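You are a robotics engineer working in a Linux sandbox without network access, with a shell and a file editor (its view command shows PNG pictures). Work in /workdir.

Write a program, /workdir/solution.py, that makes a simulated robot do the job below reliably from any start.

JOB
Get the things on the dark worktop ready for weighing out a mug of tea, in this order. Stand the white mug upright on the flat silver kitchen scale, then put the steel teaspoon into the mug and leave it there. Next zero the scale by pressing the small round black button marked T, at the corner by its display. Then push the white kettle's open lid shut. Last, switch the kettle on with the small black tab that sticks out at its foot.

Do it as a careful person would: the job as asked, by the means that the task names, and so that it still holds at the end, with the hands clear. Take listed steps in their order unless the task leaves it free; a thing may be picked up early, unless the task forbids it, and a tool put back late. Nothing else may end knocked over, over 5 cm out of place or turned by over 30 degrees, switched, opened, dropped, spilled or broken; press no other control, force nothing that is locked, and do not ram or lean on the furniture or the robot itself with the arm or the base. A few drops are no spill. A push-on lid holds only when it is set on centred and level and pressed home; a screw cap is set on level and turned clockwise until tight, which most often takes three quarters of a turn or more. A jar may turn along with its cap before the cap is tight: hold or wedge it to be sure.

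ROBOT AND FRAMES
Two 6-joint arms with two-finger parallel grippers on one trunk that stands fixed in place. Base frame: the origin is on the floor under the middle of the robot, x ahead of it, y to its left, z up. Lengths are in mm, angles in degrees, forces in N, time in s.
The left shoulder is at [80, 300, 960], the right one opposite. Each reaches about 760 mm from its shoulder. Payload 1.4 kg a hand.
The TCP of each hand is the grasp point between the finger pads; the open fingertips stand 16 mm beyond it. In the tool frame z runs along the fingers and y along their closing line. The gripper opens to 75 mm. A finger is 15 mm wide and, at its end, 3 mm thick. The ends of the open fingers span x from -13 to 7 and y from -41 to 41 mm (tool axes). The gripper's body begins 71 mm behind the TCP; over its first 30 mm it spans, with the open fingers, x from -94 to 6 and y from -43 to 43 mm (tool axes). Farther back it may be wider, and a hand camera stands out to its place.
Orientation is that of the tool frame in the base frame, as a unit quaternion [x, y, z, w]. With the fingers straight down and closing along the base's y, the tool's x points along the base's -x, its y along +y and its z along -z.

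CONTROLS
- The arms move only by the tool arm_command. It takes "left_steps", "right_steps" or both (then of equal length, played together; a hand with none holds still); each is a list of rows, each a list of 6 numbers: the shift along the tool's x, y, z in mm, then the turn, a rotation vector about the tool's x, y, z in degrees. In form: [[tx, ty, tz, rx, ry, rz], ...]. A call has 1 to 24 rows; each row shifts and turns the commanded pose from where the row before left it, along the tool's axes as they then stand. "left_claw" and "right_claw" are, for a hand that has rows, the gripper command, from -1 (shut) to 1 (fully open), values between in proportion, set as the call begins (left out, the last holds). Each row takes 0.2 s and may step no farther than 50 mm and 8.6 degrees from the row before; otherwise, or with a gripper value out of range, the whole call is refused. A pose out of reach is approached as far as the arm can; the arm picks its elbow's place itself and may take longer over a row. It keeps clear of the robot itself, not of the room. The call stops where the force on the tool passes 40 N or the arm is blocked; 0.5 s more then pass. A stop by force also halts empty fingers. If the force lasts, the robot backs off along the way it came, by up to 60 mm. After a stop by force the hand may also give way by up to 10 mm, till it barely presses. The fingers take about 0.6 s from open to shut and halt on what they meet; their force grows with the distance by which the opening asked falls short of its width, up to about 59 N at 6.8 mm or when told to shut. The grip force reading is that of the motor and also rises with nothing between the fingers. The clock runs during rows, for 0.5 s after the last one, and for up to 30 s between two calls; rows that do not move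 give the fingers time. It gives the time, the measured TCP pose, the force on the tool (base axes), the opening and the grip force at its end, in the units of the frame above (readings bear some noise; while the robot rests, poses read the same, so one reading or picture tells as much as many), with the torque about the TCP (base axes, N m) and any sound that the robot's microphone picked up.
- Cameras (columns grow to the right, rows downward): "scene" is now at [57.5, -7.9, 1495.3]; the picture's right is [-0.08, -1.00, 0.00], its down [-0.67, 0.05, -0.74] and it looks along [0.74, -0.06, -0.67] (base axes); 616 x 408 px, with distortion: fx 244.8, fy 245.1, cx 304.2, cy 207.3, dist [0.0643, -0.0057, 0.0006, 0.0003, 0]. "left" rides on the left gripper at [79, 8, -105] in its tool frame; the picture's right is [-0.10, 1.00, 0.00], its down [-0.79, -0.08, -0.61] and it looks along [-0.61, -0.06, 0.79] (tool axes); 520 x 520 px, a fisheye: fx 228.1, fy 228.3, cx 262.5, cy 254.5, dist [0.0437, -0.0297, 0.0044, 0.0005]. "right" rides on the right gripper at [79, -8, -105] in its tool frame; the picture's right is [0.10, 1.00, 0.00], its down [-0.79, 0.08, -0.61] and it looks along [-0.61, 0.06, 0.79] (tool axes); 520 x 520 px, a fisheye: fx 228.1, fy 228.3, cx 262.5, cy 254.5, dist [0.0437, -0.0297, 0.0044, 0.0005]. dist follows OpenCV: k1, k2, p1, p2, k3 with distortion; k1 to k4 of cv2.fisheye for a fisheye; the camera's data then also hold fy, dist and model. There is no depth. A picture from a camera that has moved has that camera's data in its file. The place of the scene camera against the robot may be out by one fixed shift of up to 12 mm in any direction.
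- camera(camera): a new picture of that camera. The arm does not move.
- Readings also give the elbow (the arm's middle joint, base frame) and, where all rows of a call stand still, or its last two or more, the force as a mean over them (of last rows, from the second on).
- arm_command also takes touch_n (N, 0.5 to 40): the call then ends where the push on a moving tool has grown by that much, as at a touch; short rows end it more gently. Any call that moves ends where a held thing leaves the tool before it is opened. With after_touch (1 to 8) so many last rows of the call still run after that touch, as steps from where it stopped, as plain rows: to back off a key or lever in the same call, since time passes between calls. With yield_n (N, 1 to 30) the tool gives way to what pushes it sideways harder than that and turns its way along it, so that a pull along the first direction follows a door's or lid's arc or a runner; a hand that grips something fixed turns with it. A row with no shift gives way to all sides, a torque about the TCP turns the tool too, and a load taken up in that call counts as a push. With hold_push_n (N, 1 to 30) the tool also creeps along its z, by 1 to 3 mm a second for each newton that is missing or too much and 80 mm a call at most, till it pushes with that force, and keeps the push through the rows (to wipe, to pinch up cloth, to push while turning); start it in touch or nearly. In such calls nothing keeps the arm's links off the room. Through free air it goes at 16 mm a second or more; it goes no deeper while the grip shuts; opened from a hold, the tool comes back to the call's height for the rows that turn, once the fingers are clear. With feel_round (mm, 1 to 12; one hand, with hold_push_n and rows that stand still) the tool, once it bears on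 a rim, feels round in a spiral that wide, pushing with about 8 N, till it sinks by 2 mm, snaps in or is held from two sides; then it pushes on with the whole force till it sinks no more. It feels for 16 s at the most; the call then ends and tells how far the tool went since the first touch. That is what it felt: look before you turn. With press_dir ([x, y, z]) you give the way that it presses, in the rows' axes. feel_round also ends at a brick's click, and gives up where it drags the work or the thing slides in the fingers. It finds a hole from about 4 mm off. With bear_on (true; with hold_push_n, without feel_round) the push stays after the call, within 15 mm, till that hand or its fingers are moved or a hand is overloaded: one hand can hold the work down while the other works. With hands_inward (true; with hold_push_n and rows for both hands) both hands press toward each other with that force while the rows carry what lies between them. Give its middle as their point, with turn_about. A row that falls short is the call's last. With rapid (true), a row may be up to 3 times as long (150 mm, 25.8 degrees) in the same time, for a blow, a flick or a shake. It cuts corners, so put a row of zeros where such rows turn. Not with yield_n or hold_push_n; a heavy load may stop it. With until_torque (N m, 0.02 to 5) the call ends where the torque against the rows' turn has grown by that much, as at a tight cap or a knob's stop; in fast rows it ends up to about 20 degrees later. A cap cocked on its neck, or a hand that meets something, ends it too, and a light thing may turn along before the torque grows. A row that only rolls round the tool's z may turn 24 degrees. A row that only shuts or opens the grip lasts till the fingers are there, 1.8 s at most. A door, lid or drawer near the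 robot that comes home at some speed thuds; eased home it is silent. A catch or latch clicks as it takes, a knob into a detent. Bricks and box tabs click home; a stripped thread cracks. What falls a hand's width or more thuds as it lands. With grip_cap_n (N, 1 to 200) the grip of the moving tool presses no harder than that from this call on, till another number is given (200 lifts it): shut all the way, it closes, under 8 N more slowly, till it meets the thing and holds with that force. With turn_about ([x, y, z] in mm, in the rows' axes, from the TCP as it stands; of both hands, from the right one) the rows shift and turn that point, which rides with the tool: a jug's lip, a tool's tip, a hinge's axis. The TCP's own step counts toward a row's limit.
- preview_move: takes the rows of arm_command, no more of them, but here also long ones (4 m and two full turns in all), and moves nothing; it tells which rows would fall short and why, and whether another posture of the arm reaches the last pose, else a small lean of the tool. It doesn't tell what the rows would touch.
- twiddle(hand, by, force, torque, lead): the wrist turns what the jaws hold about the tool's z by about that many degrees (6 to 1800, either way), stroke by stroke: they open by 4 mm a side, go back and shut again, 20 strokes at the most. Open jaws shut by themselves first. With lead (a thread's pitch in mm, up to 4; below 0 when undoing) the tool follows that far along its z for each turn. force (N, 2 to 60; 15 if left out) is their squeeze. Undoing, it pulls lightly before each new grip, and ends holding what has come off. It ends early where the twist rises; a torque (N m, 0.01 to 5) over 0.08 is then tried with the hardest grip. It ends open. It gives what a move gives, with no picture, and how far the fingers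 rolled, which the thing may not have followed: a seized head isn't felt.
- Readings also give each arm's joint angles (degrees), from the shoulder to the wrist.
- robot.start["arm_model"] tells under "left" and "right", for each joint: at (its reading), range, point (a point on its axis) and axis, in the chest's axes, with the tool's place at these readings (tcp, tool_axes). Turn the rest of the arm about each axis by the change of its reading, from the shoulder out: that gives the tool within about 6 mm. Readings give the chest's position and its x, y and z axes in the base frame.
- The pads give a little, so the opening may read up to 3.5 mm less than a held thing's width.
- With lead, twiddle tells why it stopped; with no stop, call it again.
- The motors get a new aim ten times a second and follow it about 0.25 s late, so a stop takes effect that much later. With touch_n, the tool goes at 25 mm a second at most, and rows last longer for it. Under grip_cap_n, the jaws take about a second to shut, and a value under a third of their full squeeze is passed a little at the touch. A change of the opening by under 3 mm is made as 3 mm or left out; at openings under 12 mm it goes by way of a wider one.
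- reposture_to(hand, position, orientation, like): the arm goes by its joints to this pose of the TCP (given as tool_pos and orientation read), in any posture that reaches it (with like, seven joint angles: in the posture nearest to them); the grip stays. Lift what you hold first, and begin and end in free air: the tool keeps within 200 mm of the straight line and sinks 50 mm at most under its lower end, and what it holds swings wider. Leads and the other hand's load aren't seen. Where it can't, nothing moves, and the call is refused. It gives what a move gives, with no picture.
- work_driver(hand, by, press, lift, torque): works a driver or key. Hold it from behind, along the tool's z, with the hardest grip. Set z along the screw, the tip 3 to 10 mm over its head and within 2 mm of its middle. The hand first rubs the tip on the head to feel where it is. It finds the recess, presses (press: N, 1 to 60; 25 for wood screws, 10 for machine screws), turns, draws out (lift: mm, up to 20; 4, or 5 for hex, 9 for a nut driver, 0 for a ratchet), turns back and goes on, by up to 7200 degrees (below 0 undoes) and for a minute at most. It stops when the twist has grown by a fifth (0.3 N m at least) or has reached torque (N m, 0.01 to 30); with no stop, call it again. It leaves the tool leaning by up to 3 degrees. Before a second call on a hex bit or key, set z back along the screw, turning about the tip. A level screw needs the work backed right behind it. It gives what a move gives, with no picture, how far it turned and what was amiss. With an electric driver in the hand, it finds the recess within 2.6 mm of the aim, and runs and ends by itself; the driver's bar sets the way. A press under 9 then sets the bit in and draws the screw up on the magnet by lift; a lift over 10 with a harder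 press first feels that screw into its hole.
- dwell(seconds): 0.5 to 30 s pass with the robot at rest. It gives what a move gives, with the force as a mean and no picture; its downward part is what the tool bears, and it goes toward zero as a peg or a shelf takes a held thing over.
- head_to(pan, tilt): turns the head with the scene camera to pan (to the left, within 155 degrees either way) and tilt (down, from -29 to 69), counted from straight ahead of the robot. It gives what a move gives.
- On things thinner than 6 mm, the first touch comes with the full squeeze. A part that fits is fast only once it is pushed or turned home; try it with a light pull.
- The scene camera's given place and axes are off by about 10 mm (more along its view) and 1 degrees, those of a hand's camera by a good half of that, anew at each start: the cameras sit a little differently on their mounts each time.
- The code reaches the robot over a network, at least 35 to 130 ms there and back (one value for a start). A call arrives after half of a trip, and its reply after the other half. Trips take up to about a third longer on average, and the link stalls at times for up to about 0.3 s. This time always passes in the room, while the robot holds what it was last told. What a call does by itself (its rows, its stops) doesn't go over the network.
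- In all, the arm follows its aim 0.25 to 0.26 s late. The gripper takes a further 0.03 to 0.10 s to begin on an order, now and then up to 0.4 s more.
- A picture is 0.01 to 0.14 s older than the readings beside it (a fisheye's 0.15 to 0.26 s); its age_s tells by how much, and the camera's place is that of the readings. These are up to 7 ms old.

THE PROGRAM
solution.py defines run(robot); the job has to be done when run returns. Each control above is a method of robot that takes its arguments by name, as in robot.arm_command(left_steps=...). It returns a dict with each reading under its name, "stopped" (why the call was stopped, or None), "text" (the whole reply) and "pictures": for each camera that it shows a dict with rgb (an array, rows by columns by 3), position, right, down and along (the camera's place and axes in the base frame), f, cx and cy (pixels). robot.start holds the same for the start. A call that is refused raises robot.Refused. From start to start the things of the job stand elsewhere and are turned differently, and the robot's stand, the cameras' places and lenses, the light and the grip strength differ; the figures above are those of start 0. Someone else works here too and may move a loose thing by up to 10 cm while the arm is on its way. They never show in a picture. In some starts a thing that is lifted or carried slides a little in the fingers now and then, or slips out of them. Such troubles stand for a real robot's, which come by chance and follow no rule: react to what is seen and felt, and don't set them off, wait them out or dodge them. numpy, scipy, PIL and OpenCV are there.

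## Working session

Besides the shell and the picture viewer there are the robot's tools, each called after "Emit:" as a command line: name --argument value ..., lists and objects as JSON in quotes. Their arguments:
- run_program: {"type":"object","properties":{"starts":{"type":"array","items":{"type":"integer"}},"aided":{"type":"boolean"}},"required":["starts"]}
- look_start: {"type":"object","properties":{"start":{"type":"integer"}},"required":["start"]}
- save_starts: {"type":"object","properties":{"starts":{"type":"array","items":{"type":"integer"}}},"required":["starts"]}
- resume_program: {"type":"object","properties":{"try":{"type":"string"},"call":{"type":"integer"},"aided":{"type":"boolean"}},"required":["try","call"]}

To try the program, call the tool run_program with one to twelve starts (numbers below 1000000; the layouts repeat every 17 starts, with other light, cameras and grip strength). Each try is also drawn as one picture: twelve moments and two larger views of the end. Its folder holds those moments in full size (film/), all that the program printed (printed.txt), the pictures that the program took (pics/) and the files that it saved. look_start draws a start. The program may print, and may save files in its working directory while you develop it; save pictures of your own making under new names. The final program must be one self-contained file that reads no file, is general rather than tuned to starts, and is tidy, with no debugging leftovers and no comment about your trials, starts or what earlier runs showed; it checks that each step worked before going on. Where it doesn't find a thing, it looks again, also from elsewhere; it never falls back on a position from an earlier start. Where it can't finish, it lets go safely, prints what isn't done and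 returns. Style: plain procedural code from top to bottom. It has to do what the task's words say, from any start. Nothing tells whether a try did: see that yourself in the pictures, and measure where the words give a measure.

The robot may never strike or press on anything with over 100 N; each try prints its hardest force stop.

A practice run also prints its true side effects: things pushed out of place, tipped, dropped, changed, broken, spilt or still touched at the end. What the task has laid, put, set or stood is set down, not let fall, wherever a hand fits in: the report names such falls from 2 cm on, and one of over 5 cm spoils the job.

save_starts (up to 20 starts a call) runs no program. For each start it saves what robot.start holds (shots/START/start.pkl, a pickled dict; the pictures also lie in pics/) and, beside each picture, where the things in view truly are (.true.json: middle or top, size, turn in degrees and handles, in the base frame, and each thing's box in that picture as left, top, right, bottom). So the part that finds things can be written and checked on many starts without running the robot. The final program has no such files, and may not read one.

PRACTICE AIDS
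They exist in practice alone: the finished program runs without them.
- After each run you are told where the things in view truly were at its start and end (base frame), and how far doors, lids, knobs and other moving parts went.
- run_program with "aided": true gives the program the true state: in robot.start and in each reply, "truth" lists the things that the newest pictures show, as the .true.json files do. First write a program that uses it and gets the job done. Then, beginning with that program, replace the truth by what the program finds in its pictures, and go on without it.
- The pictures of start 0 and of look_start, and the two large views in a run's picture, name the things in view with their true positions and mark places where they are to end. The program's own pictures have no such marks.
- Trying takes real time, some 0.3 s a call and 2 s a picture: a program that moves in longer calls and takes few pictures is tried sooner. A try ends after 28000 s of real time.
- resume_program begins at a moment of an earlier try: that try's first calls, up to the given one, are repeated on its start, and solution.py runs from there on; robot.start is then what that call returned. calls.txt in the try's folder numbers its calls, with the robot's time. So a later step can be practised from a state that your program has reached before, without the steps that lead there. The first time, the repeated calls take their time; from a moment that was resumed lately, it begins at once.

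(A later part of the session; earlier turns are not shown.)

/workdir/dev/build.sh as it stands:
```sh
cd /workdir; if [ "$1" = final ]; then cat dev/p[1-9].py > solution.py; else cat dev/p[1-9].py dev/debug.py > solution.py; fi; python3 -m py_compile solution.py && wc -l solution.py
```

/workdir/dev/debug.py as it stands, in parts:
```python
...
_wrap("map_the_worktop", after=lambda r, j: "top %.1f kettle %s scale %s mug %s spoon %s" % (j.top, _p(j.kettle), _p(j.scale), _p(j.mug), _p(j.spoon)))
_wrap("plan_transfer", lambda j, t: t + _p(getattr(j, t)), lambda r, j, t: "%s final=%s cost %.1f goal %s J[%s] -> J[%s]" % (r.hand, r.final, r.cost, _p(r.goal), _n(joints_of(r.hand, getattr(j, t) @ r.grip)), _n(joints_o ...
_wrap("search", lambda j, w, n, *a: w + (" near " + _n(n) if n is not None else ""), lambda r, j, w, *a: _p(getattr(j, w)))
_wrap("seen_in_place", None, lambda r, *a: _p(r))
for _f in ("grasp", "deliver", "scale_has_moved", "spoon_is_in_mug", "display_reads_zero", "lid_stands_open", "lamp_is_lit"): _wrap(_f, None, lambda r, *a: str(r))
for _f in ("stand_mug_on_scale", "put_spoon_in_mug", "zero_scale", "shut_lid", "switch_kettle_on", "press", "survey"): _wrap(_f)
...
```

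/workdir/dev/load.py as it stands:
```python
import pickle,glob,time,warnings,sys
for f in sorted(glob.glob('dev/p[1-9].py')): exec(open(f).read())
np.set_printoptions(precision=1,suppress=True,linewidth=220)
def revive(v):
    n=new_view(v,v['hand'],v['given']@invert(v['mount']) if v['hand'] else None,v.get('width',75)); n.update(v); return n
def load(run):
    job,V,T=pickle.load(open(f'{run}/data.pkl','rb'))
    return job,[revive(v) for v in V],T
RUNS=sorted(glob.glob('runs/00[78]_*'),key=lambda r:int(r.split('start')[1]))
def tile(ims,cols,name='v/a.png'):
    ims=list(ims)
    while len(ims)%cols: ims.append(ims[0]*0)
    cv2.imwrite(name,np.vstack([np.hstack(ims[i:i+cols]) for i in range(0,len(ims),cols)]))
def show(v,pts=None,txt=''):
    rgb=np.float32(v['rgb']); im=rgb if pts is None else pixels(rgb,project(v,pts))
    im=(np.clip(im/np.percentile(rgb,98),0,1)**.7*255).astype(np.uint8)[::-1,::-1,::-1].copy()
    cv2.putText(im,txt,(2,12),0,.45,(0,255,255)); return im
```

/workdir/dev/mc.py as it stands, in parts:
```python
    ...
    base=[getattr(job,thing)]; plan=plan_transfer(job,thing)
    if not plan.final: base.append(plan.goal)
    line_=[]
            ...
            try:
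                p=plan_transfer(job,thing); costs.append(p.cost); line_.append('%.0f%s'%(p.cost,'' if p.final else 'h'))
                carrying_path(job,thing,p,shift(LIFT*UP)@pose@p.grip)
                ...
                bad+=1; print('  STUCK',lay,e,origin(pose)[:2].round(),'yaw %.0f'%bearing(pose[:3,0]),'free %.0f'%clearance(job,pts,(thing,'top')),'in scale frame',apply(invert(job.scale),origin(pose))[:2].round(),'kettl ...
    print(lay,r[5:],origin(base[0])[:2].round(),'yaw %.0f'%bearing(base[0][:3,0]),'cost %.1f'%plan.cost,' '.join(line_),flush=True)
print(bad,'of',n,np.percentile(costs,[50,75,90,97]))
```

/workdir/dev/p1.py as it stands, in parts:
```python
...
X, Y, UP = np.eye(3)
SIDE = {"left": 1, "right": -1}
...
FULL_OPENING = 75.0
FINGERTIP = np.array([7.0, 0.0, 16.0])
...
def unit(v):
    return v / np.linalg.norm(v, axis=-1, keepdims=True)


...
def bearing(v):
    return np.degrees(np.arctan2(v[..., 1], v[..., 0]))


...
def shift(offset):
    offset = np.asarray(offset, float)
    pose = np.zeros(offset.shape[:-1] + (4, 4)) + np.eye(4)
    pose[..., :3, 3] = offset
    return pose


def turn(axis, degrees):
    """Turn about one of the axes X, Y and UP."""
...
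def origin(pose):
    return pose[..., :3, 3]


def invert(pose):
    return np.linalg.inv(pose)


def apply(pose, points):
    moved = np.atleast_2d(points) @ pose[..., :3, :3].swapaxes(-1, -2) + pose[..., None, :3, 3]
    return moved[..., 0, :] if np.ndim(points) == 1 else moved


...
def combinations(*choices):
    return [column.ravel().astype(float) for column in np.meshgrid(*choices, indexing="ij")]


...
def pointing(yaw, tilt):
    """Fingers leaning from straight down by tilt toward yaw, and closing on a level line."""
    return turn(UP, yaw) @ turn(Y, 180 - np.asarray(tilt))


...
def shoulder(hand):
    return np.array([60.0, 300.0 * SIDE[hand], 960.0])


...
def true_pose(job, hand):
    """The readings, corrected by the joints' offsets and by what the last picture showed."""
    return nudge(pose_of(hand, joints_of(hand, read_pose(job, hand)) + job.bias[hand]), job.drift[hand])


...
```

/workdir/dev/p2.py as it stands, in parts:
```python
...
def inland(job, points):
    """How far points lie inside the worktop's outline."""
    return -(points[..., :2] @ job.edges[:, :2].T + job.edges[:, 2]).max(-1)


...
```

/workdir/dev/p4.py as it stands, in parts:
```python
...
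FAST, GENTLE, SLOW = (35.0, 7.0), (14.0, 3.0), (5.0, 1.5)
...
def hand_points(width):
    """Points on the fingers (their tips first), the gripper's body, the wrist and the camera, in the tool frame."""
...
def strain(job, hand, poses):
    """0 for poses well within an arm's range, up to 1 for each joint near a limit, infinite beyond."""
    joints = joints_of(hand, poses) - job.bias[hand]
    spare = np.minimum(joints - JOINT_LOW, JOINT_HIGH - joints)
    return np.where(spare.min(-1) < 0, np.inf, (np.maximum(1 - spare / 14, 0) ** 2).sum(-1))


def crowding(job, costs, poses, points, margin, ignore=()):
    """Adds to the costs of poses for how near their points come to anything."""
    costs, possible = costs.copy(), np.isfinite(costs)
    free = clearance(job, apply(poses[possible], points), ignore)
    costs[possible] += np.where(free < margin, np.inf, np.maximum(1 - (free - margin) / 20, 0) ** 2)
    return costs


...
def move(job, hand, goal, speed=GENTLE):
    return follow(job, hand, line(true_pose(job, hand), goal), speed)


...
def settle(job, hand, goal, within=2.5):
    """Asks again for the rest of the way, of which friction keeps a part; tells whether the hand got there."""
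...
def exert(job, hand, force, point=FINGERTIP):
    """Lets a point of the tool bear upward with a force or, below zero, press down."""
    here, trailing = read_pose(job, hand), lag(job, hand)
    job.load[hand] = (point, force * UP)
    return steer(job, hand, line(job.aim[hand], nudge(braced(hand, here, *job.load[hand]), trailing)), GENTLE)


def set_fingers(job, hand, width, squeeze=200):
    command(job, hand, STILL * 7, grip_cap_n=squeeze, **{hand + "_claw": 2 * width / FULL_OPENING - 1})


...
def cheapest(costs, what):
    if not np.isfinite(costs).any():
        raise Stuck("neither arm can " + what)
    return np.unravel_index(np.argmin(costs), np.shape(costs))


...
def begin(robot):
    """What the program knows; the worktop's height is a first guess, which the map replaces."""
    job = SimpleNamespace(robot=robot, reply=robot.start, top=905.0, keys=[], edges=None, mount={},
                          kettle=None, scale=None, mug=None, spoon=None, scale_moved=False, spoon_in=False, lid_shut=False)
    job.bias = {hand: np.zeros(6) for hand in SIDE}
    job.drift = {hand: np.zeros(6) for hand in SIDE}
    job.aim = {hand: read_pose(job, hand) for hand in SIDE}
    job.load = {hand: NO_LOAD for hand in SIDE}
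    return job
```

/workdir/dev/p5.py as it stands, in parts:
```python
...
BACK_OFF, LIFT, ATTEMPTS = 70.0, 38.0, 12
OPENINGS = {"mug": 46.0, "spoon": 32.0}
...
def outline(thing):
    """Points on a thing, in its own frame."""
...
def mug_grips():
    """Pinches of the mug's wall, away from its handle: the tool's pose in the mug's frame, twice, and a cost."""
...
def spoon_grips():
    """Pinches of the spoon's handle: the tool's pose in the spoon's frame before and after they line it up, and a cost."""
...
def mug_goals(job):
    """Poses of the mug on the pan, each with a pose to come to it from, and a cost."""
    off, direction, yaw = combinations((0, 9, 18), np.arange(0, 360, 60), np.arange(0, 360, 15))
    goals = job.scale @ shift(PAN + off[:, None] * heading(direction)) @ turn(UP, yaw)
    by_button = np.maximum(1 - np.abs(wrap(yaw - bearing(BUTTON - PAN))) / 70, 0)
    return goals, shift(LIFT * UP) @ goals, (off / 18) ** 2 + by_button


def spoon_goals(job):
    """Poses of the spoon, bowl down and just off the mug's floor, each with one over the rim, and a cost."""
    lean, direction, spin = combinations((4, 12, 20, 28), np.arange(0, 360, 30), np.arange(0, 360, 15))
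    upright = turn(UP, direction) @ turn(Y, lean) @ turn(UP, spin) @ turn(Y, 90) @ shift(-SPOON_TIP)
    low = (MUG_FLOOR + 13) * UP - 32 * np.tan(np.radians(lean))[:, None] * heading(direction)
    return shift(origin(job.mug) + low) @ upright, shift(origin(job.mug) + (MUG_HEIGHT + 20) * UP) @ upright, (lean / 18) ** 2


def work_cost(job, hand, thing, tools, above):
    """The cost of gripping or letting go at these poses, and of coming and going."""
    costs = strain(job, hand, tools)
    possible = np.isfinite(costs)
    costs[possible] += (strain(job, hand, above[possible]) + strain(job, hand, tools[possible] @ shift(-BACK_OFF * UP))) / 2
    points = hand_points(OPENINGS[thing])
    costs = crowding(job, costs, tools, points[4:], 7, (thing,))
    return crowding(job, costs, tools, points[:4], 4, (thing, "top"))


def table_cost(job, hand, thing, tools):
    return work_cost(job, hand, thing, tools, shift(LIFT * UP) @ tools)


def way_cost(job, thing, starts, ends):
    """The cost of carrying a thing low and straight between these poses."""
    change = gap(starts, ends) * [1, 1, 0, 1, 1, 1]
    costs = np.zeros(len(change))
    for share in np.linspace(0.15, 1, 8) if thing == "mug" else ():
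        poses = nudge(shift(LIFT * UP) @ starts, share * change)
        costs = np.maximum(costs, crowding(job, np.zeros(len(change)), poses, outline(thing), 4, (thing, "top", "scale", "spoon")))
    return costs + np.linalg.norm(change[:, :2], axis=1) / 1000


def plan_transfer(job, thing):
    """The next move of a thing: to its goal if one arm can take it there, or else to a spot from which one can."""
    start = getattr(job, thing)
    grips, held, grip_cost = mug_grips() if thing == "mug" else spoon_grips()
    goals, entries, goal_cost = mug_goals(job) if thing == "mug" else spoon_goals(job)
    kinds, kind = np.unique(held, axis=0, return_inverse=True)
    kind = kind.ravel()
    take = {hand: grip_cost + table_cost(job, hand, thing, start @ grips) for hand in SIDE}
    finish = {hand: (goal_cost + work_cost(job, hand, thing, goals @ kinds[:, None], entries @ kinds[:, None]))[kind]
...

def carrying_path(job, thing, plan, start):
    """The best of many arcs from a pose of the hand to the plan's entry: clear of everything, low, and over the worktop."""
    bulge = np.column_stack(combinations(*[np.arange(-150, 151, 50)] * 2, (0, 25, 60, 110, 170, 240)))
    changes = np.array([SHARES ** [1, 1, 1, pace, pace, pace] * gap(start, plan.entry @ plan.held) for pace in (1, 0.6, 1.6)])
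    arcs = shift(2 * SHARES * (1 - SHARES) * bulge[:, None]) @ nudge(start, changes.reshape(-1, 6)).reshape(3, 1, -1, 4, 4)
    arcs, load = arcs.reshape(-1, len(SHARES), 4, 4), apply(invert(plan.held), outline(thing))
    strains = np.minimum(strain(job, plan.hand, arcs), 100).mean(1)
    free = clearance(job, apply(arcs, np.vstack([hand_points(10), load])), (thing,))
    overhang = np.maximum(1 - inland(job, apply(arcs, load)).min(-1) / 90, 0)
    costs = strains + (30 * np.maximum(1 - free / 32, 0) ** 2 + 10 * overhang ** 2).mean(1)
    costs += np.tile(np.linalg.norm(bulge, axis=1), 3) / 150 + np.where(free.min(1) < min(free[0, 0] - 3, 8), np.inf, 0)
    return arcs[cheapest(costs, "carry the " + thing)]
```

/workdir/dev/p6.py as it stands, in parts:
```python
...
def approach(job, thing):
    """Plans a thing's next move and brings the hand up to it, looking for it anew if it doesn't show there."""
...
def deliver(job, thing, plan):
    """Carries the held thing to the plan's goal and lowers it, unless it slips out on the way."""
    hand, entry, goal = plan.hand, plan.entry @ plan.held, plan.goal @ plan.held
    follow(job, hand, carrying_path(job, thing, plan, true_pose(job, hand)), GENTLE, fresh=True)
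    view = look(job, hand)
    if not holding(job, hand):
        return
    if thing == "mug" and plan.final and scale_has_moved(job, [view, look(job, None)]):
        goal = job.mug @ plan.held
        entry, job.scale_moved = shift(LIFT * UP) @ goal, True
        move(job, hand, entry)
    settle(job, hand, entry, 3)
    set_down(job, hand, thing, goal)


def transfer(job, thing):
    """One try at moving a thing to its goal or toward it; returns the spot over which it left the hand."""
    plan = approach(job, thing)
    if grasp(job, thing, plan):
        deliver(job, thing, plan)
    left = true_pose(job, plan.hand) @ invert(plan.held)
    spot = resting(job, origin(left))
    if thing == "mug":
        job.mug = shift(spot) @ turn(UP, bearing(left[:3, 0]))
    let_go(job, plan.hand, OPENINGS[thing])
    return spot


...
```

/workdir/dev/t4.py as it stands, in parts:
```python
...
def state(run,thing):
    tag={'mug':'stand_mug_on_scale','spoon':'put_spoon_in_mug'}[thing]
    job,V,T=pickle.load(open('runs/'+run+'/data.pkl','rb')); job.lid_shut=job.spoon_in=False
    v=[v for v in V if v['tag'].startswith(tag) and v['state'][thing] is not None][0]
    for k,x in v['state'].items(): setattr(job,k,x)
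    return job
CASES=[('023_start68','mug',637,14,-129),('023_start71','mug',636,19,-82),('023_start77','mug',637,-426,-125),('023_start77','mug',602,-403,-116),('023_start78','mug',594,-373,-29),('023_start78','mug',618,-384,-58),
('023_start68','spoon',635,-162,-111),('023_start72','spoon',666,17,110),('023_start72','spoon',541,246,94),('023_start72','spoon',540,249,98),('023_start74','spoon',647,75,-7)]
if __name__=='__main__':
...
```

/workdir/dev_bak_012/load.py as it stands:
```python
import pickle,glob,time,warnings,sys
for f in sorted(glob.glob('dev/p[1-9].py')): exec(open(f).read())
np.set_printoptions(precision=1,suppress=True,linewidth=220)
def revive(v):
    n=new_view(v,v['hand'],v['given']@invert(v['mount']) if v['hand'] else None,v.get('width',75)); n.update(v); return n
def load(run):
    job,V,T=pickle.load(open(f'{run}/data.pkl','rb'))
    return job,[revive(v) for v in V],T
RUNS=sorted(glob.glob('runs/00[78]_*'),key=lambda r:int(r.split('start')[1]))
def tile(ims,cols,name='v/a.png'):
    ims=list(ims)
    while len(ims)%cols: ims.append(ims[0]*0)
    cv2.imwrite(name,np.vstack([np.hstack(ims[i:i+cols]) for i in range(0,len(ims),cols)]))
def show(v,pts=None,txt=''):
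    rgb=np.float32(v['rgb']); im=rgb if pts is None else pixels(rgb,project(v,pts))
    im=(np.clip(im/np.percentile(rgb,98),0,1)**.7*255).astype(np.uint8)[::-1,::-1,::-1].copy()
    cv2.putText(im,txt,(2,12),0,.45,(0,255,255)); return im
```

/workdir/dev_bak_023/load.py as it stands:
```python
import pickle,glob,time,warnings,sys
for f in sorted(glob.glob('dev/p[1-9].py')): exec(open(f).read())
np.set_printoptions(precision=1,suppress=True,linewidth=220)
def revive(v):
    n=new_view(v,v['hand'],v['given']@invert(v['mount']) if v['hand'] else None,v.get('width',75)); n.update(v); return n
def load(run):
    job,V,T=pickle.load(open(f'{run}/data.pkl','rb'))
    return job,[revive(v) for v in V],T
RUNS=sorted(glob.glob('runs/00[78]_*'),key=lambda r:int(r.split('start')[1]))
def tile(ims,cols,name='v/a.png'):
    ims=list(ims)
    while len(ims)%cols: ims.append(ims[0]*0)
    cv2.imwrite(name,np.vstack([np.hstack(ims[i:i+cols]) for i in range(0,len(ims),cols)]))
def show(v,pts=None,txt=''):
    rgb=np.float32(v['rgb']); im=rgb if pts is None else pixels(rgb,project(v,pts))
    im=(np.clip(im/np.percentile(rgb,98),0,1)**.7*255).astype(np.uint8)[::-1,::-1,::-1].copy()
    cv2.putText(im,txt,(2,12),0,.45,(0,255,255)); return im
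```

```bash
cd /workdir && python3 dev/brief.py 'runs/024_*' | cut -c1-150; for s in 72 89; do echo == $s; sed -n '/^put_spoon/,$p' runs/024_start$s/log.txt | head -90 | cut -c1-170; done
```

```text
024_start72 | mu rh 3.3 | mu lF 0.7 | sp rh 10.3 NOTSEEN Stopped: neither arm can move the spoon. Not done: put the spoon into the mug, zero the scale
024_start79 | mu rF 2.3 | sp rF 1.5 <#123 tip[532.4 153.6 17.9] heard: click> lid:T <#143 tip[692.4 -275.7 273.3] heard: click> lid:F <#166 tip[622.3 
024_start80 | mu rh 3.9 | mu lF 1.1 | sp lF 2.5 <#147 tip[591.0 290.9 17.8] heard: click> lid:T <#167 tip[736.2 -143.6 278.1] heard: click> lid:F <#19
024_start81 | mu rF 2.3 | sp rF 2.0 <#119 tip[525.7 159.2 17.9] heard: click> lid:T <#139 tip[691.0 -271.9 271.1] heard: click> lid:F <#165 tip[614.7 
024_start82 | mu rh 3.7 | mu lF 0.7 | sp rF 3.5 <#151 tip[569.3 294.6 16.7] heard: click> lid:T <#171 tip[724.0 -134.9 275.6] heard: click> lid:F <#19
024_start83 | mu rF 2.2 | sp rF 1.5 <#125 tip[535.1 144.4 18.3] heard: click> lid:T <#145 tip[685.3 -285.7 272.4] heard: click> lid:F <#168 tip[610.5 
024_start84 | mu rF 2.0 | sp rh 4.9 | sp rF 1.6 <#160 tip[541.9 130.1 18.2] heard: click> lid:T <#180 tip[672.3 -308.8 273.2] heard: click> lid:F <#20
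024_start89 | mu rh 3.3 | mu lF 0.7 | sp rh 9.9 <#127 tip[487.4 125.2 7.9] heard: thud, thud> SURVEY SURVEY Stopped: the spoon was not found. Not done
== 72
put_spoon_in_mug 
  search spoon near 646 -52 912
    #93 t187 l  tip[305.0 481.5 132.9] F0 lag[-3 -1 -0 -0 0 0] w74.8 g0    miss[3 1 0]
    #94 t192 r  tip[611.3 -58.3 169.5] F-1 lag[4 2 -2 0 0 -0] w75.0 g0    miss[-4 -2 2]
    #96 LOOK 18 right drift[-0.5 -1.9 -3.8 -0.9 0.2 0.3]
    #97 t196 r  tip[602.5 -132.6 182.5] F-1 lag[2 -1 -5 0 1 0] w75.0 g0    miss[-2 1 5]
    #99 LOOK 19 right drift[-0.2 -1.4 -1.6 0.3 0.3 0.1]
    #100 t201 r  tip[582.4 -95.1 165.5] F-2 lag[13 79 -8 0 -20 -45] w75.0 g0   
    #101 t204 r  tip[594.3 -25.1 163.4] F-3 lag[5 0 -3 -0 0 0] w75.0 g0    miss[-5 -0 3]
    #103 LOOK 20 right drift[-1.4 3.6 -4.7 -1.6 0.1 0.5]
  = [646 -52 912 yaw 89] (2.3s)
  plan_transfer spoon[646 -52 912 yaw 89]
  = right final=False cost 10.3 goal [515 175 912 yaw 80] J[18 47 62 25 22 -52] -> J[45 48 60 22 10 -41] (1.1s)
  #104 t212 r  tip[611.4 -115.4 41.4] F1 lag[0 -2 6 0 -0 0] w75.0 g0    miss[-0 2 -6]
  #106 LOOK 21 right drift[-1.9 -0.4 -2.8 -0.2 0.4 0.6]
  seen_in_place 
  = None (0.0s)
  search spoon near 646 -52 912
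    #107 t217 r  tip[613.4 -58.1 151.9] F-3 lag[2 2 15 1 -2 -0] w75.0 g0    miss[-2 -1 -15]
    #109 LOOK 22 right drift[-0.7 -1.5 -4.6 -1.0 0.2 0.2]
    #110 t221 r  tip[601.5 -132.9 181.3] F-3 lag[3 -1 -3 0 0 0] w75.0 g0    miss[-3 1 3]
    #112 LOOK 23 right drift[0.1 -1.2 -1.7 0.3 0.3 0.2]
    #113 t226 r  tip[580.3 -95.4 161.9] F-3 lag[15 80 -5 1 -20 -45] w75.0 g0   
    #114 t230 r  tip[594.7 -25.9 163.2] F-2 lag[5 1 -3 -0 -0 0] w75.0 g0    miss[-5 -1 3]
    #116 LOOK 24 right drift[-1.6 4.1 -5.1 -1.7 -0.1 0.4]
  = [673 -1 912 yaw 82] (2.0s)
  plan_transfer spoon[673 -1 912 yaw 82]
#117 t236 r  tip[565.7 -322.4 154.0] F2 lag[-257 -167 -18 22 16 -5] w75.0 g0   
#118 t240 r  tip[302.6 -482.8 134.4] F2 lag[-1 2 -2 0 0 0] w75.0 g0    miss[1 -2 2]
== 89
put_spoon_in_mug 
  search spoon near 646 -50 911
    #94 t192 l  tip[304.0 479.9 130.7] F-0 lag[-2 1 2 0 0 0] w74.9 g0    miss[2 -1 -2]
    #95 t197 r  tip[602.5 -61.6 140.1] F-3 lag[5 4 -2 0 -0 -0] w74.9 g0    miss[-5 -3 2]
    #97 LOOK 18 right drift[-0.9 -2.2 -1.5 -0.8 0.3 0.1]
    #98 t202 r  tip[597.3 -131.4 149.4] F-3 lag[2 -1 -2 0 0 0] w74.9 g0    miss[-2 1 2]
    #100 LOOK 19 right drift[-0.6 -0.4 -0.2 -0.2 0.1 0.2]
    #101 t208 r  tip[590.6 -21.9 157.1] F-2 lag[2 2 -4 -0 -0 -0] w74.9 g0    miss[-2 -2 4]
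    #103 LOOK 20 right drift[-0.2 -1.3 -2.8 -1.0 0.1 0.2]
  = [646 -52 911 yaw 89] (1.7s)
  plan_transfer spoon[646 -52 911 yaw 89]
  = right final=False cost 9.9 goal [490 150 911 yaw 80] J[18 47 62 25 22 -52] -> J[45 39 77 15 10 -41] (0.8s)
  #104 t215 r  tip[610.2 -112.8 40.7] F0 lag[1 -4 7 0 -1 0] w74.9 g0    miss[-1 4 -7]
  #106 LOOK 21 right drift[-2.2 -0.0 -1.2 -0.5 0.2 0.2]
  seen_in_place 
  = [646 -52 911 yaw 89] (0.0s)
  grasp 
    #107 t219 r W32 tip[608.1 -113.3 39.5] F-0 lag[1 -4 7 0 -1 0] w32.0 g0   
    #108 t220 r  tip[609.4 -118.8 42.4] F-1 lag[2 -1 11 0 -1 0] w32.0 g0    miss[-1 -3 -4]
    #109 t222 r  tip[612.1 -118.5 48.8] F-2 lag[1 0 9 0 -1 0] w32.0 g0    miss[1 -1 2]
    #110 t224 r  tip[645.8 -78.9 28.5] F0 lag[3 2 -5 -0 0 -1] w32.0 g0    miss[-2 -1 14]
    #111 t226 r  tip[648.6 -76.9 16.4] F-0 lag[2 1 -5 -0 0 -1] w32.0 g0    miss[1 1 -0]
    #112 t228 r  tip[651.8 -75.6 7.8] F4 lag[-2 -2 -15 -1 1 -0] w31.7 g0    miss[4 2 10]
    #113 t230 r  tip[651.8 -75.7 7.4] F5 lag[-2 -2 -15 -1 1 -0] w31.7 g0    EXERT -1.0
    #114 t234 r W0 tip[650.9 -76.6 1.3] F1 lag[-1 -1 -9 -1 1 -0] w1.7 g18   
    #115 t235 r  tip[652.2 -76.0 1.9] F0 lag[-2 -1 -9 -1 1 -0] w1.7 g19    EXERT 0.2
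    #116 t238 r  tip[644.3 -78.6 25.3] F-2 lag[1 -1 6 -0 -1 0] w1.7 g19    miss[-3 -1 -15]
    #117 t240 r  tip[646.8 -78.5 38.5] F-2 lag[1 -0 5 -0 -1 0] w1.7 g19    miss[-0 -0 0]
  = True (0.1s)
  deliver 
    #118 t244 r  tip[584.1 35.6 45.7] F0 lag[-97 87 -5 1 -1 3] w1.7 g19   
    #119 t247 r  tip[486.5 124.5 34.0] F1 lag[2 0 6 0 -1 -0] w1.7 g19    miss[-2 -0 -6]
    #121 LOOK 22 right drift[0.0 -4.5 -5.6 -1.6 -0.1 0.1]
    #122 t250 r  tip[490.0 122.8 36.2] F-2 lag[1 1 9 1 -0 0] w1.7 g19    miss[1 -1 -2]
    #123 t252 r  tip[489.1 125.2 39.0] F-2 lag[0 1 10 1 -0 0] w1.7 g19    miss[0 1 -1]
    #124 t255 r  tip[489.8 126.0 13.8] F1 lag[-1 -0 -4 0 0 0] w1.7 g19    miss[1 1 14]
    #125 t257 r  tip[488.4 124.4 8.4] F1 lag[0 2 1 0 -0 0] w1.7 g19    EXERT -0.0
  = None (0.8s)
  #126 t258 r  tip[488.4 124.3 8.4] F1 lag[0 2 1 0 -0 0] w1.7 g19    EXERT 0.0
  #127 t260 r W13 tip[487.4 125.2 7.9] F-1 lag[1 1 2 0 -0 -0] w13.9 g0  heard: thud, thud 
  #128 t263 r W32 tip[487.3 125.4 8.0] F0 lag[1 1 1 0 -0 -0] w31.7 g0   
  #129 t265 r  tip[462.4 84.4 60.3] F1 lag[-2 -4 4 -0 0 0] w31.7 g0    miss[4 5 -2]
  #130 t268 r W75 tip[462.2 83.8 60.9] F0 lag[-2 -4 3 -0 -0 0] w74.9 g0   
  search spoon near 490 150 911
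    #131 t271 r  tip[508.0 -238.8 96.1] F-2 lag[-197 -242 38 11 12 -61] w74.9 g0   
    #132 t274 r  tip[306.7 -482.5 130.9] F2 lag[-5 2 2 0 0 -1] w74.9 g0    miss[5 -2 -2]
    #133 t278 l  tip[479.0 139.5 145.0] F-3 lag[3 1 1 0 -0 0] w74.9 g0    miss[-3 -1 -1]
    #135 LOOK 23 left drift[-0.3 0.1 0.3 -0.1 -0.2 0.2]
    #136 t283 l  tip[496.4 139.5 166.5] F-4 lag[1 1 0 1 -0 0] w74.9 g0    miss[-1 -1 -0]
    #138 LOOK 24 left drift[-0.6 -0.9 0.6 0.5 -0.2 -0.1]
    #139 t289 l  tip[481.6 138.5 161.9] F4 lag[-1 3 5 -0 -1 -0] w74.9 g0    miss[1 -3 -5]
    #141 LOOK 25 left drift[-0.8 -1.3 -0.7 -0.3 0.4 0.1]
    survey 
      #142 t295 l  tip[302.9 477.1 130.9] F3 lag[-1 3 2 1 -0 1] w74.9 g0    miss[1 -4 -2]
      #144 LOOK 26 None drift[]
      #145 t299 l  tip[488.8 377.6 159.4] F-4 lag[3 3 -2 0 0 0] w74.9 g0    miss[-3 -3 2]
      #147 LOOK 27 left drift[0.2 -0.5 -0.5 -0.2 -0.0 0.0]
      #148 t303 l  tip[491.6 229.8 152.1] F2 lag[-0 -0 5 0 -0 -0] w74.9 g0    miss[0 0 -5]
      #150 LOOK 28 left drift[0.1 -0.3 -0.2 -0.1 -0.1 0.2]
      #151 t308 l  tip[490.6 81.2 158.7] F-4 lag[3 -3 -1 0 -0 0] w74.9 g0    miss[-3 3 1]
      #153 LOOK 29 left drift[-0.5 0.3 -0.8 0.0 -0.1 0.2]
      #154 t313 l  tip[305.3 479.4 131.9] F2 lag[-4 1 1 0 -0 -0] w74.9 g0    miss[4 -1 -1]
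      #155 t316 r  tip[490.8 -381.7 159.0] F-6 lag[1 1 -1 -0 1 -0] w74.9 g0    miss[-1 -1 1]
      #157 LOOK 30 right drift[0.3 -0.3 1.1 0.5 -0.1 0.1]
      #158 t320 r  tip[491.6 -210.3 160.0] F2 lag[-0 1 -2 -1 0 -0] w74.9 g0    miss[0 -1 2]
      #160 LOOK 31 right drift[0.8 0.0 0.7 -0.2 0.1 0.1]
      #161 t324 r  tip[493.8 -39.0 160.5] F1 lag[0 2 -2 -0 0 0] w74.9 g0    miss[-0 -2 2]
      #163 LOOK 32 right drift[0.3 -0.6 -1.1 -0.8 0.1 0.0]
      #164 t331 r  tip[305.0 -484.2 131.5] F2 lag[-3 3 1 0 -0 0] w74.9 g0    miss[3 -3 -1]
    survey 
      #166 LOOK 33 None drift[]
      #167 t338 l  tip[460.9 298.5 182.9] F-4 lag[0 1 -0 1 0 0] w74.9 g0    miss[-0 -1 0]
      #169 LOOK 34 left drift[0.1 -0.2 0.0 -0.1 -0.2 0.0]
      #170 t342 l  tip[459.0 148.3 183.5] F-2 lag[3 1 -1 0 -0 0] w74.9 g0    miss[-3 -1 1]
      #172 LOOK 35 left drift[-0.0 0.2 0.5 -0.1 -0.1 0.1]
      #173 t346 l  tip[462.3 -2.3 186.1] F-3 lag[3 -1 -2 0 -0 -0] w74.9 g0    miss[-3 1 2]
      #175 LOOK 36 left drift[-1.0 0.7 -1.6 -0.0 -0.3 0.1]
      #176 t352 l  tip[304.2 478.8 129.7] F-0 lag[-2 2 3 -0 0 -0] w74.9 g0    miss[2 -2 -3]
      #177 t355 r  tip[463.1 -461.8 183.6] F-5 lag[-1 1 -1 0 1 -0] w74.9 g0    miss[1 -1 1]
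      #179 LOOK 37 right drift[-0.5 -0.3 0.6 0.7 -0.3 -0.0]
      #180 t359 r  tip[462.5 -290.0 178.6] F-1 lag[-1 0 4 -0 -0 -0] w74.9 g0    miss[1 -0 -4]
      #182 LOOK 38 right drift[0.7 0.3 0.7 0.2 -0.0 0.1]
      #183 t363 r  tip[459.3 -119.8 184.7] F-5 lag[3 1 -2 -0 -0 -0] w74.9 g0    miss[-3 -1 2]
      #185 LOOK 39 right drift[0.7 0.4 0.5 -0.6 0.1 -0.0]
      #186 t369 r  tip[302.2 -481.9 130.1] F2 lag[-1 1 2 -0 -1 0] w74.9 g0    miss[1 -1 -2]
```

```bash
cd /workdir && cat > dev/t2.py <<'EOF'
exec(open('dev/load.py').read())
ims=[]
for r,ns in (('runs/024_start89',(21,22)),('runs/023_start72',(22,)),('runs/024_start72',(22,))):
    job,V,T=load(r)
    for n in ns: ims.append(cv2.resize(show(V[n],txt=r[5:]+' %d'%n),None,fx=1.4,fy=1.4))
tile(ims,2)
EOF
python3 dev/t2.py
```

```text
(no output)
```

View /workdir/v/a.png

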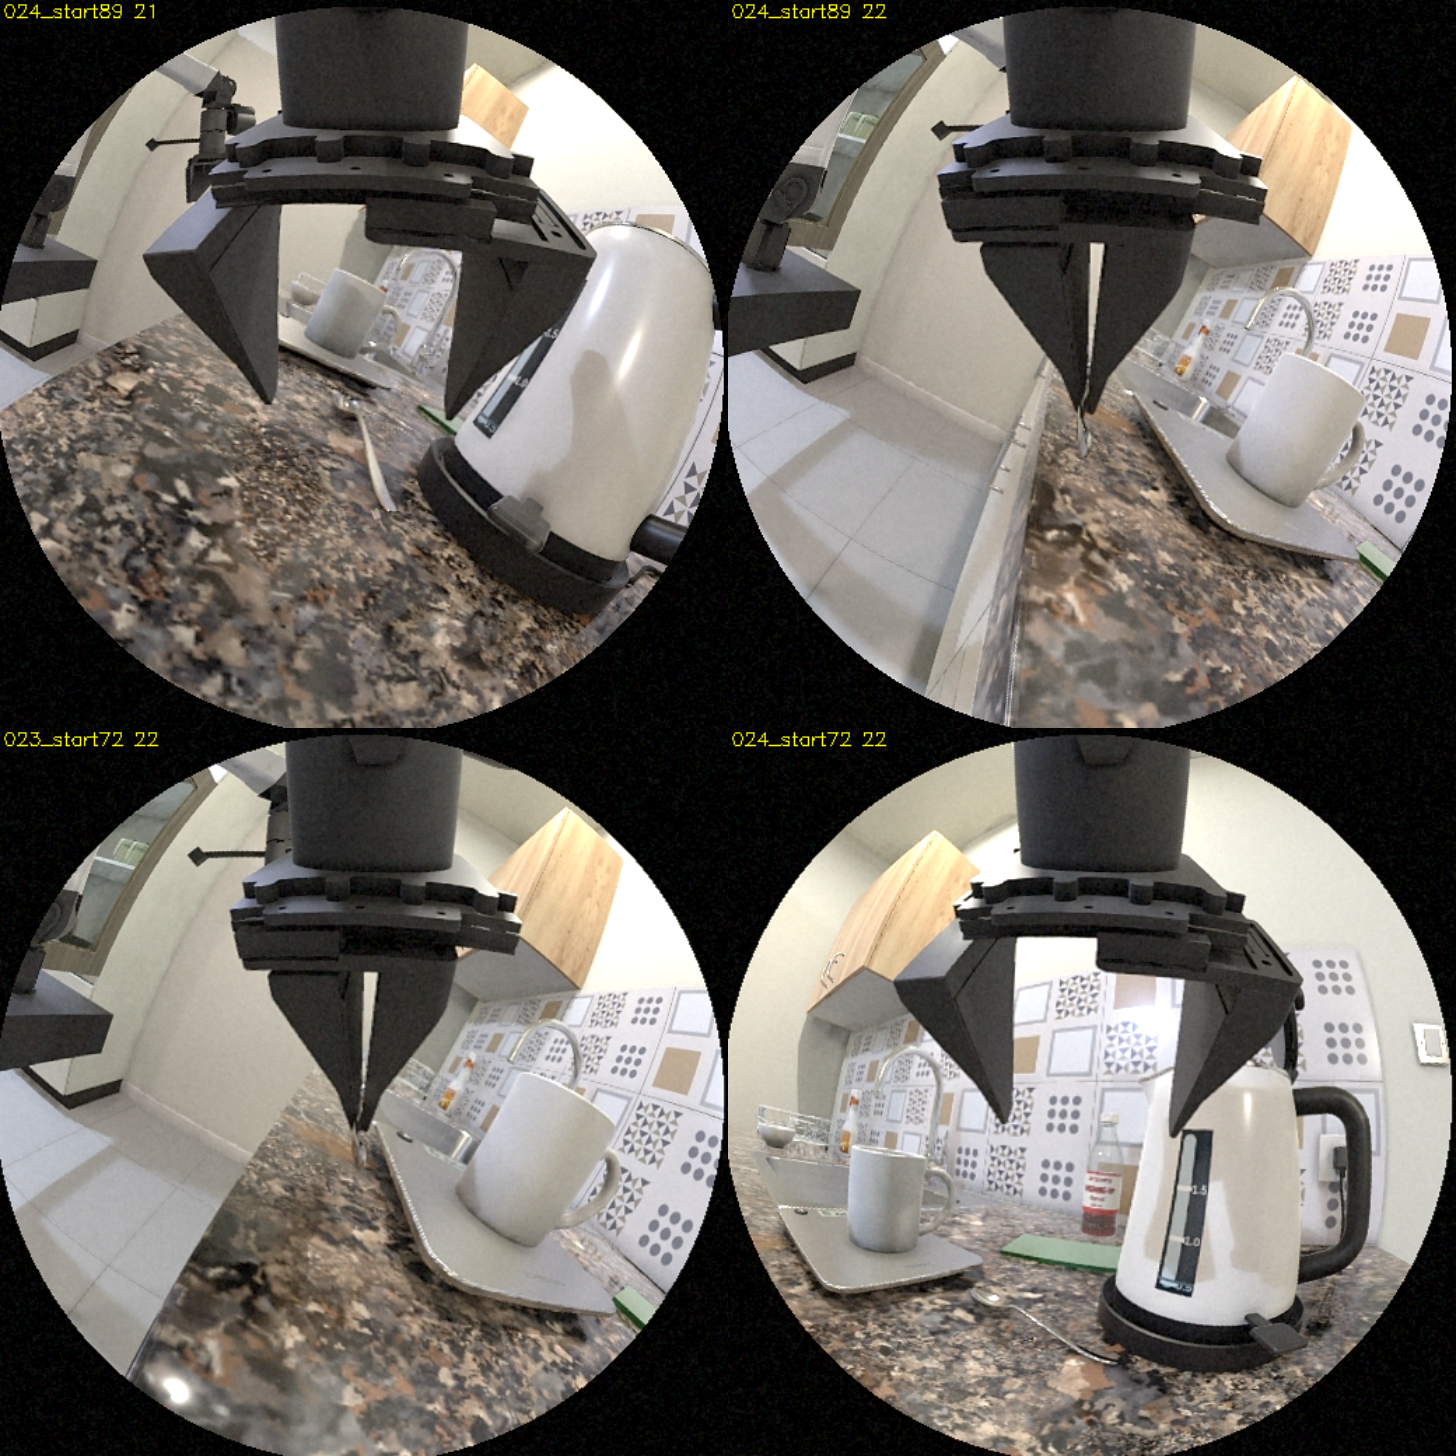

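```bash
cd /workdir && python3 - <<'EOF'
p=open('dev/p5.py').read()
old=p[p.index('def work_cost'):p.index('def way_cost')]
new='''def work_cost(job, hand, thing, tools, above=None, width=None):
    """The cost of gripping or letting go at these poses, and of coming and going."""
    above = shift(LIFT * UP) @ tools if above is None else above
    costs = strain(job, hand, tools)
    possible = np.isfinite(costs)
    costs[possible] += (strain(job, hand, above[possible]) + strain(job, hand, tools[possible] @ shift(-BACK_OFF * UP))) / 2
    points = hand_points(OPENINGS[thing] if width is None else width)
    costs = crowding(job, costs, tools, points[4:], 7, (thing,))
    return crowding(job, costs, tools, points[:4], 4, (thing, "top"))


'''
p=p.replace(old,new)
old=p[p.index('def plan_transfer'):p.index('def carrying_path')]
new='''def free_spots(job, thing):
    """Poses on the worktop, clear of its edge and of all else, at which a thing may be put down, and a cost."""
    x, y, yaw = combinations(np.arange(390, 660, 25), np.arange(-450, 251, 25), np.arange(0, 360, 20))
    spots = shift(np.column_stack([x, y, 0 * x + job.top])) @ turn(UP, yaw)
    middle, rim = inland(job, origin(spots)), inland(job, apply(spots, outline(thing))).min(1)
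    costs = np.where((middle > 50) & (rim > 20), 2.5 + 12 * np.maximum(1 - middle / 85, 0) ** 2, np.inf)
    costs = crowding(job, costs, spots, outline(thing), 14, (thing, "top"))
    return spots[np.isfinite(costs)], costs[np.isfinite(costs)]


def new_plan(kind, cost, hand, grip, held, goal, entry=None):
    entry = shift(LIFT * UP) @ goal if entry is None else entry
    return SimpleNamespace(kind=kind, cost=cost, hand=hand, grip=grip, held=held, goal=goal, entry=entry)


def plan_rake(job, hand):
    """Shut fingertips set down behind the spoon's handle draw it toward the arm."""
    along, swing, tilt = combinations(np.arange(-55, 1, 9), (0, 15, -15, 30, -30), (30, 38, 44, 48, 52))
    toward = unit(apply(invert(job.spoon), shoulder(hand))[:2])[1]
    tips = apply(job.spoon, along[:, None] * X - 14 * np.sign(toward) * Y)
    tools = shift(tips) @ pointing(bearing(tips - shoulder(hand)) + swing, tilt) @ shift(-FINGERTIP)
    pull = shift(70 * np.sign(toward) * job.spoon[:3, 1])
    costs = np.where(inland(job, apply(pull, tips)) > 55, 7 + 2 * job.rakes + np.abs(along + 30) / 40 + np.abs(swing) / 60, np.inf)
    costs += np.maximum(*(work_cost(job, hand, "spoon", poses, width=0) for poses in (tools, pull @ tools))) / 2
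    grip = invert(job.spoon) @ tools[costs.argmin()]
    return new_plan("rake", costs.min() + 10 * max(0.6 - abs(toward), 0), hand, grip, grip, pull @ job.spoon)


def plan_transfer(job, thing):
    """The next move of a thing: to its goal if one arm can take it there, or else to a spot from which one can."""
    start = getattr(job, thing)
    grips, held, grip_cost = mug_grips() if thing == "mug" else spoon_grips()
    goals, entries, goal_cost = mug_goals(job) if thing == "mug" else spoon_goals(job)
    holds, hold = np.unique(held, axis=0, return_inverse=True)
    spots, spot_cost = free_spots(job, thing)
    plans, take, onward = [], {}, np.inf
    for hand in SIDE:
        take[hand] = grip_cost + work_cost(job, hand, thing, start @ grips)
        finish = (goal_cost + work_cost(job, hand, thing, goals @ holds[:, None], entries @ holds[:, None]))[hold.ravel()]
        costs = take[hand][:, None] + finish + way_cost(job, thing, start, goals)
        g, n = np.unravel_index(costs.argmin(), costs.shape)
        plans.append(new_plan("final", costs.min(), hand, grips[g], held[g], goals[n], entries[n]))
        rest = grip_cost + finish.min(1)
        for g in np.argsort(rest)[:60]:
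            onward = np.minimum(onward, rest[g] + work_cost(job, hand, thing, spots @ grips[g]))
    over_goal = shift(origin(goals[0]) - origin(spots)) @ spots
    spot_cost += way_cost(job, thing, start, spots) + onward + way_cost(job, thing, spots, over_goal)
    for hand in SIDE:
        for g in np.argsort(take[hand])[:40]:
            costs = take[hand][g] + spot_cost + work_cost(job, hand, thing, spots @ held[g])
            plans.append(new_plan("hop", costs.min(), hand, grips[g], held[g], spots[costs.argmin()]))
        if thing == "spoon":
            plans.append(plan_rake(job, hand))
    return plans[cheapest([plan.cost for plan in plans], "move the " + thing)[0]]


'''
p=p.replace(old,new)
open('dev/p5.py','w').write(p)

p=open('dev/p6.py').read()
p=p.replace('plan.final and','plan.kind == "final" and')
p=p.replace('''def transfer(job, thing):
    """One try at moving a thing to its goal or toward it; returns the spot over which it left the hand."""
    plan = approach(job, thing)
''','''def rake(job, plan):
    hand, tool = plan.hand, job.spoon @ plan.grip
    job.rakes += 1
    set_fingers(job, hand, 0)
    move(job, hand, shift(22 * UP) @ tool)
    if settle(job, hand, shift(22 * UP) @ tool):
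        move(job, hand, shift(-3 * UP) @ tool, SLOW)
        exert(job, hand, -1)
        move(job, hand, plan.goal @ plan.grip, SLOW)
        exert(job, hand, 0)
    move(job, hand, shift(50 * UP) @ true_pose(job, hand))
    set_fingers(job, hand, FULL_OPENING)


def transfer(job, thing):
    """One try at moving a thing to its goal or toward it; returns the spot over which it left the hand."""
    plan = approach(job, thing)
    if plan.kind == "rake":
        rake(job, plan)
        return (origin(job.spoon) + origin(plan.goal)) / 2
''')
open('dev/p6.py','w').write(p)
p=open('dev/p4.py').read()
p=p.replace("mount={},\n","mount={}, rakes=0,\n")
open('dev/p4.py','w').write(p)
p=open('dev/debug.py').read()
p=p.replace('r.hand, r.final,','r.hand, r.kind,').replace('("grasp", "deliver",','("grasp", "rake", "deliver",')
open('dev/debug.py','w').write(p)
for f in ('dev/mc.py','dev/t4.py'):
    p=open(f).read()
    p=p.replace("job.lid_shut=job.spoon_in=False","job.lid_shut=job.spoon_in=False; job.rakes=0").replace("if not plan.final:","if plan.kind=='hop':").replace("'' if p.final else 'h'","p.kind[0].strip('f')").replace("p.final","p.kind").replace("table_cost","work_cost")
    p=p.replace("                carrying_path(","                if p.kind!='rake': carrying_path(").replace("'cost %.1f'%plan.cost","'%s %.1f'%(plan.kind,plan.cost),origin(plan.goal)[:2].round()")
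    open(f,'w').write(p)
EOF
cat dev/brief.py; sed -i "s/('023_start74','spoon',647,75,-7)\]/('023_start74','spoon',647,75,-7),('023_start72','spoon',673,-1,82),('023_start72','spoon',646,-52,89),('023_start75','spoon',603,3,101),('023_start75','spoon',681,-50,77),('023_start75','spoon',665,-10,96),('023_start75','spoon',550,189,95)]/" dev/t4.py; python3 dev/t4.py | grep -v reach
```

```text
import sys,re,glob
for r in sorted(sum((glob.glob(a) for a in sys.argv[1:]),[])):
    L=open(r+'/log.txt').read().splitlines(); out=[]; stack={}
    for l in L:
        d=len(l)-len(l.lstrip()); t=l.strip()
        if t.startswith('#'):
            m=re.search(r' w([\d.]+) g\d+ +(.*)',t)
            if m:
                x=re.sub(r'miss\[.*?\]|EXERT \S+','',m.group(2)).strip()
                if x: out.append('<%s %s %s>'%(t.split()[0],re.search(r'tip\[.*?\]',t).group(0),re.sub(r'stopped in row \d+ \(\w+ hand\): |; the commanded.*','',x)[:70]))
                if ' W0 ' in t and stack.get(d-2,'').startswith('grasp'): out.append('w'+m.group(1))
        elif t.startswith('='):
            f=stack.get(d,'').split()[0]; v=t.split()
            if f=='plan_transfer': out.append('| %s %s%s %s'%(stack[d].split()[1][:2],v[1][0],'F' if 'True' in v[2] else 'h',v[4]))
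            elif f=='seen_in_place':
                if v[1]=='None': out.append('NOTSEEN')
            elif f in('grasp',):
                if v[1]!='True': out.append(f.upper()+'-FAIL')
            elif f=='lid_stands_open': out.append('lid:'+v[1][0])
            elif f in('scale_has_moved',):
                if v[1]!='False': out.append(f.upper())
            elif f in('spoon_is_in_mug','display_reads_zero','lamp_is_lit'):
                if v[1]!='True': out.append('NOT-'+f)
            elif f=='map_the_worktop' and 'None' in t: out.append(t)
        elif t:
            stack[d]=t
            if t.startswith('survey') and d and not stack.get(0,'').startswith('map'): out.append('SURVEY')
    print(r.split('/')[1],' '.join(out), open(r+'/printed.txt').read()[:300].strip())
023_start68 mug 637 14 -129 kettle [777. -87.] -89 scale [647. 221.]
    PLAN left final 4.2 [648. 203. 929.] grip [-39.  -7.  79.] 1.0s
023_start71 mug 636 19 -82 kettle [ 760. -104.] -90 scale [634. 210.]
    PLAN left final 4.2 [634. 192. 924.] grip [-26.  30.  79.] 0.8s
023_start77 mug 637 -426 -125 kettle [ 721. -254.] -89 scale [596.  60.]
    PLAN right hop 5.3 [ 540. -350.  908.] grip [-29. -26.  74.] 0.7s
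023_start77 mug 602 -403 -116 kettle [ 721. -254.] -89 scale [596.  60.]
    PLAN right hop 4.8 [ 540. -350.  908.] grip [-33. -19.  67.] 0.7s
023_start78 mug 594 -373 -29 kettle [ 704. -260.] -91 scale [582.  54.]
    PLAN right hop 4.1 [ 515. -450.  907.] grip [-27.  27.  67.] 0.8s
023_start78 mug 618 -384 -58 kettle [ 704. -260.] -91 scale [582.  54.]
    PLAN right hop 4.4 [ 515. -400.  907.] grip [-33.  21.  74.] 0.9s
023_start68 spoon 635 -162 -111 kettle [777. -87.] -89 scale [647. 221.]
    PLAN right rake 7.9 [ 570. -137.  911.] grip [-1. 14. -0.] 1.1s
023_start72 spoon 666 17 110 kettle [ 765. -110.] -91 scale [645. 202.]
    STUCK
023_start72 spoon 541 246 94 kettle [ 765. -110.] -91 scale [645. 202.]
    PLAN left final 5.1 [ 653.  180. 1020.] grip [-21.   8.   1.] 1.1s
023_start72 spoon 540 249 98 kettle [ 765. -110.] -91 scale [645. 202.]
    PLAN left final 5.1 [ 653.  180. 1020.] grip [-21.   8.   1.] 1.0s
023_start74 spoon 647 75 -7 kettle [ 766. -111.] -92 scale [645. 204.]
    PLAN left hop 11.1 [ 565. -100.  910.] grip [-25.  -9.   0.] 1.3s
023_start72 spoon 673 -1 82 kettle [ 765. -110.] -91 scale [645. 202.]
    STUCK
023_start72 spoon 646 -52 89 kettle [ 765. -110.] -91 scale [645. 202.]
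    PLAN right rake 7.6 [576. -51. 913.] grip [-28. -14.   0.] 0.8s
023_start75 spoon 603 3 101 kettle [ 772. -119.] -92 scale [651. 201.]
    PLAN right rake 7.1 [534. -10. 902.] grip [-28. -14.  -0.] 0.9s
023_start75 spoon 681 -50 77 kettle [ 772. -119.] -92 scale [651. 201.]
    STUCK
023_start75 spoon 665 -10 96 kettle [ 772. -119.] -92 scale [651. 201.]
    STUCK
023_start75 spoon 550 189 95 kettle [ 772. -119.] -92 scale [651. 201.]
    PLAN left hop 15.1 [565.   0. 902.] grip [6. 7. 5.] 1.1s
```

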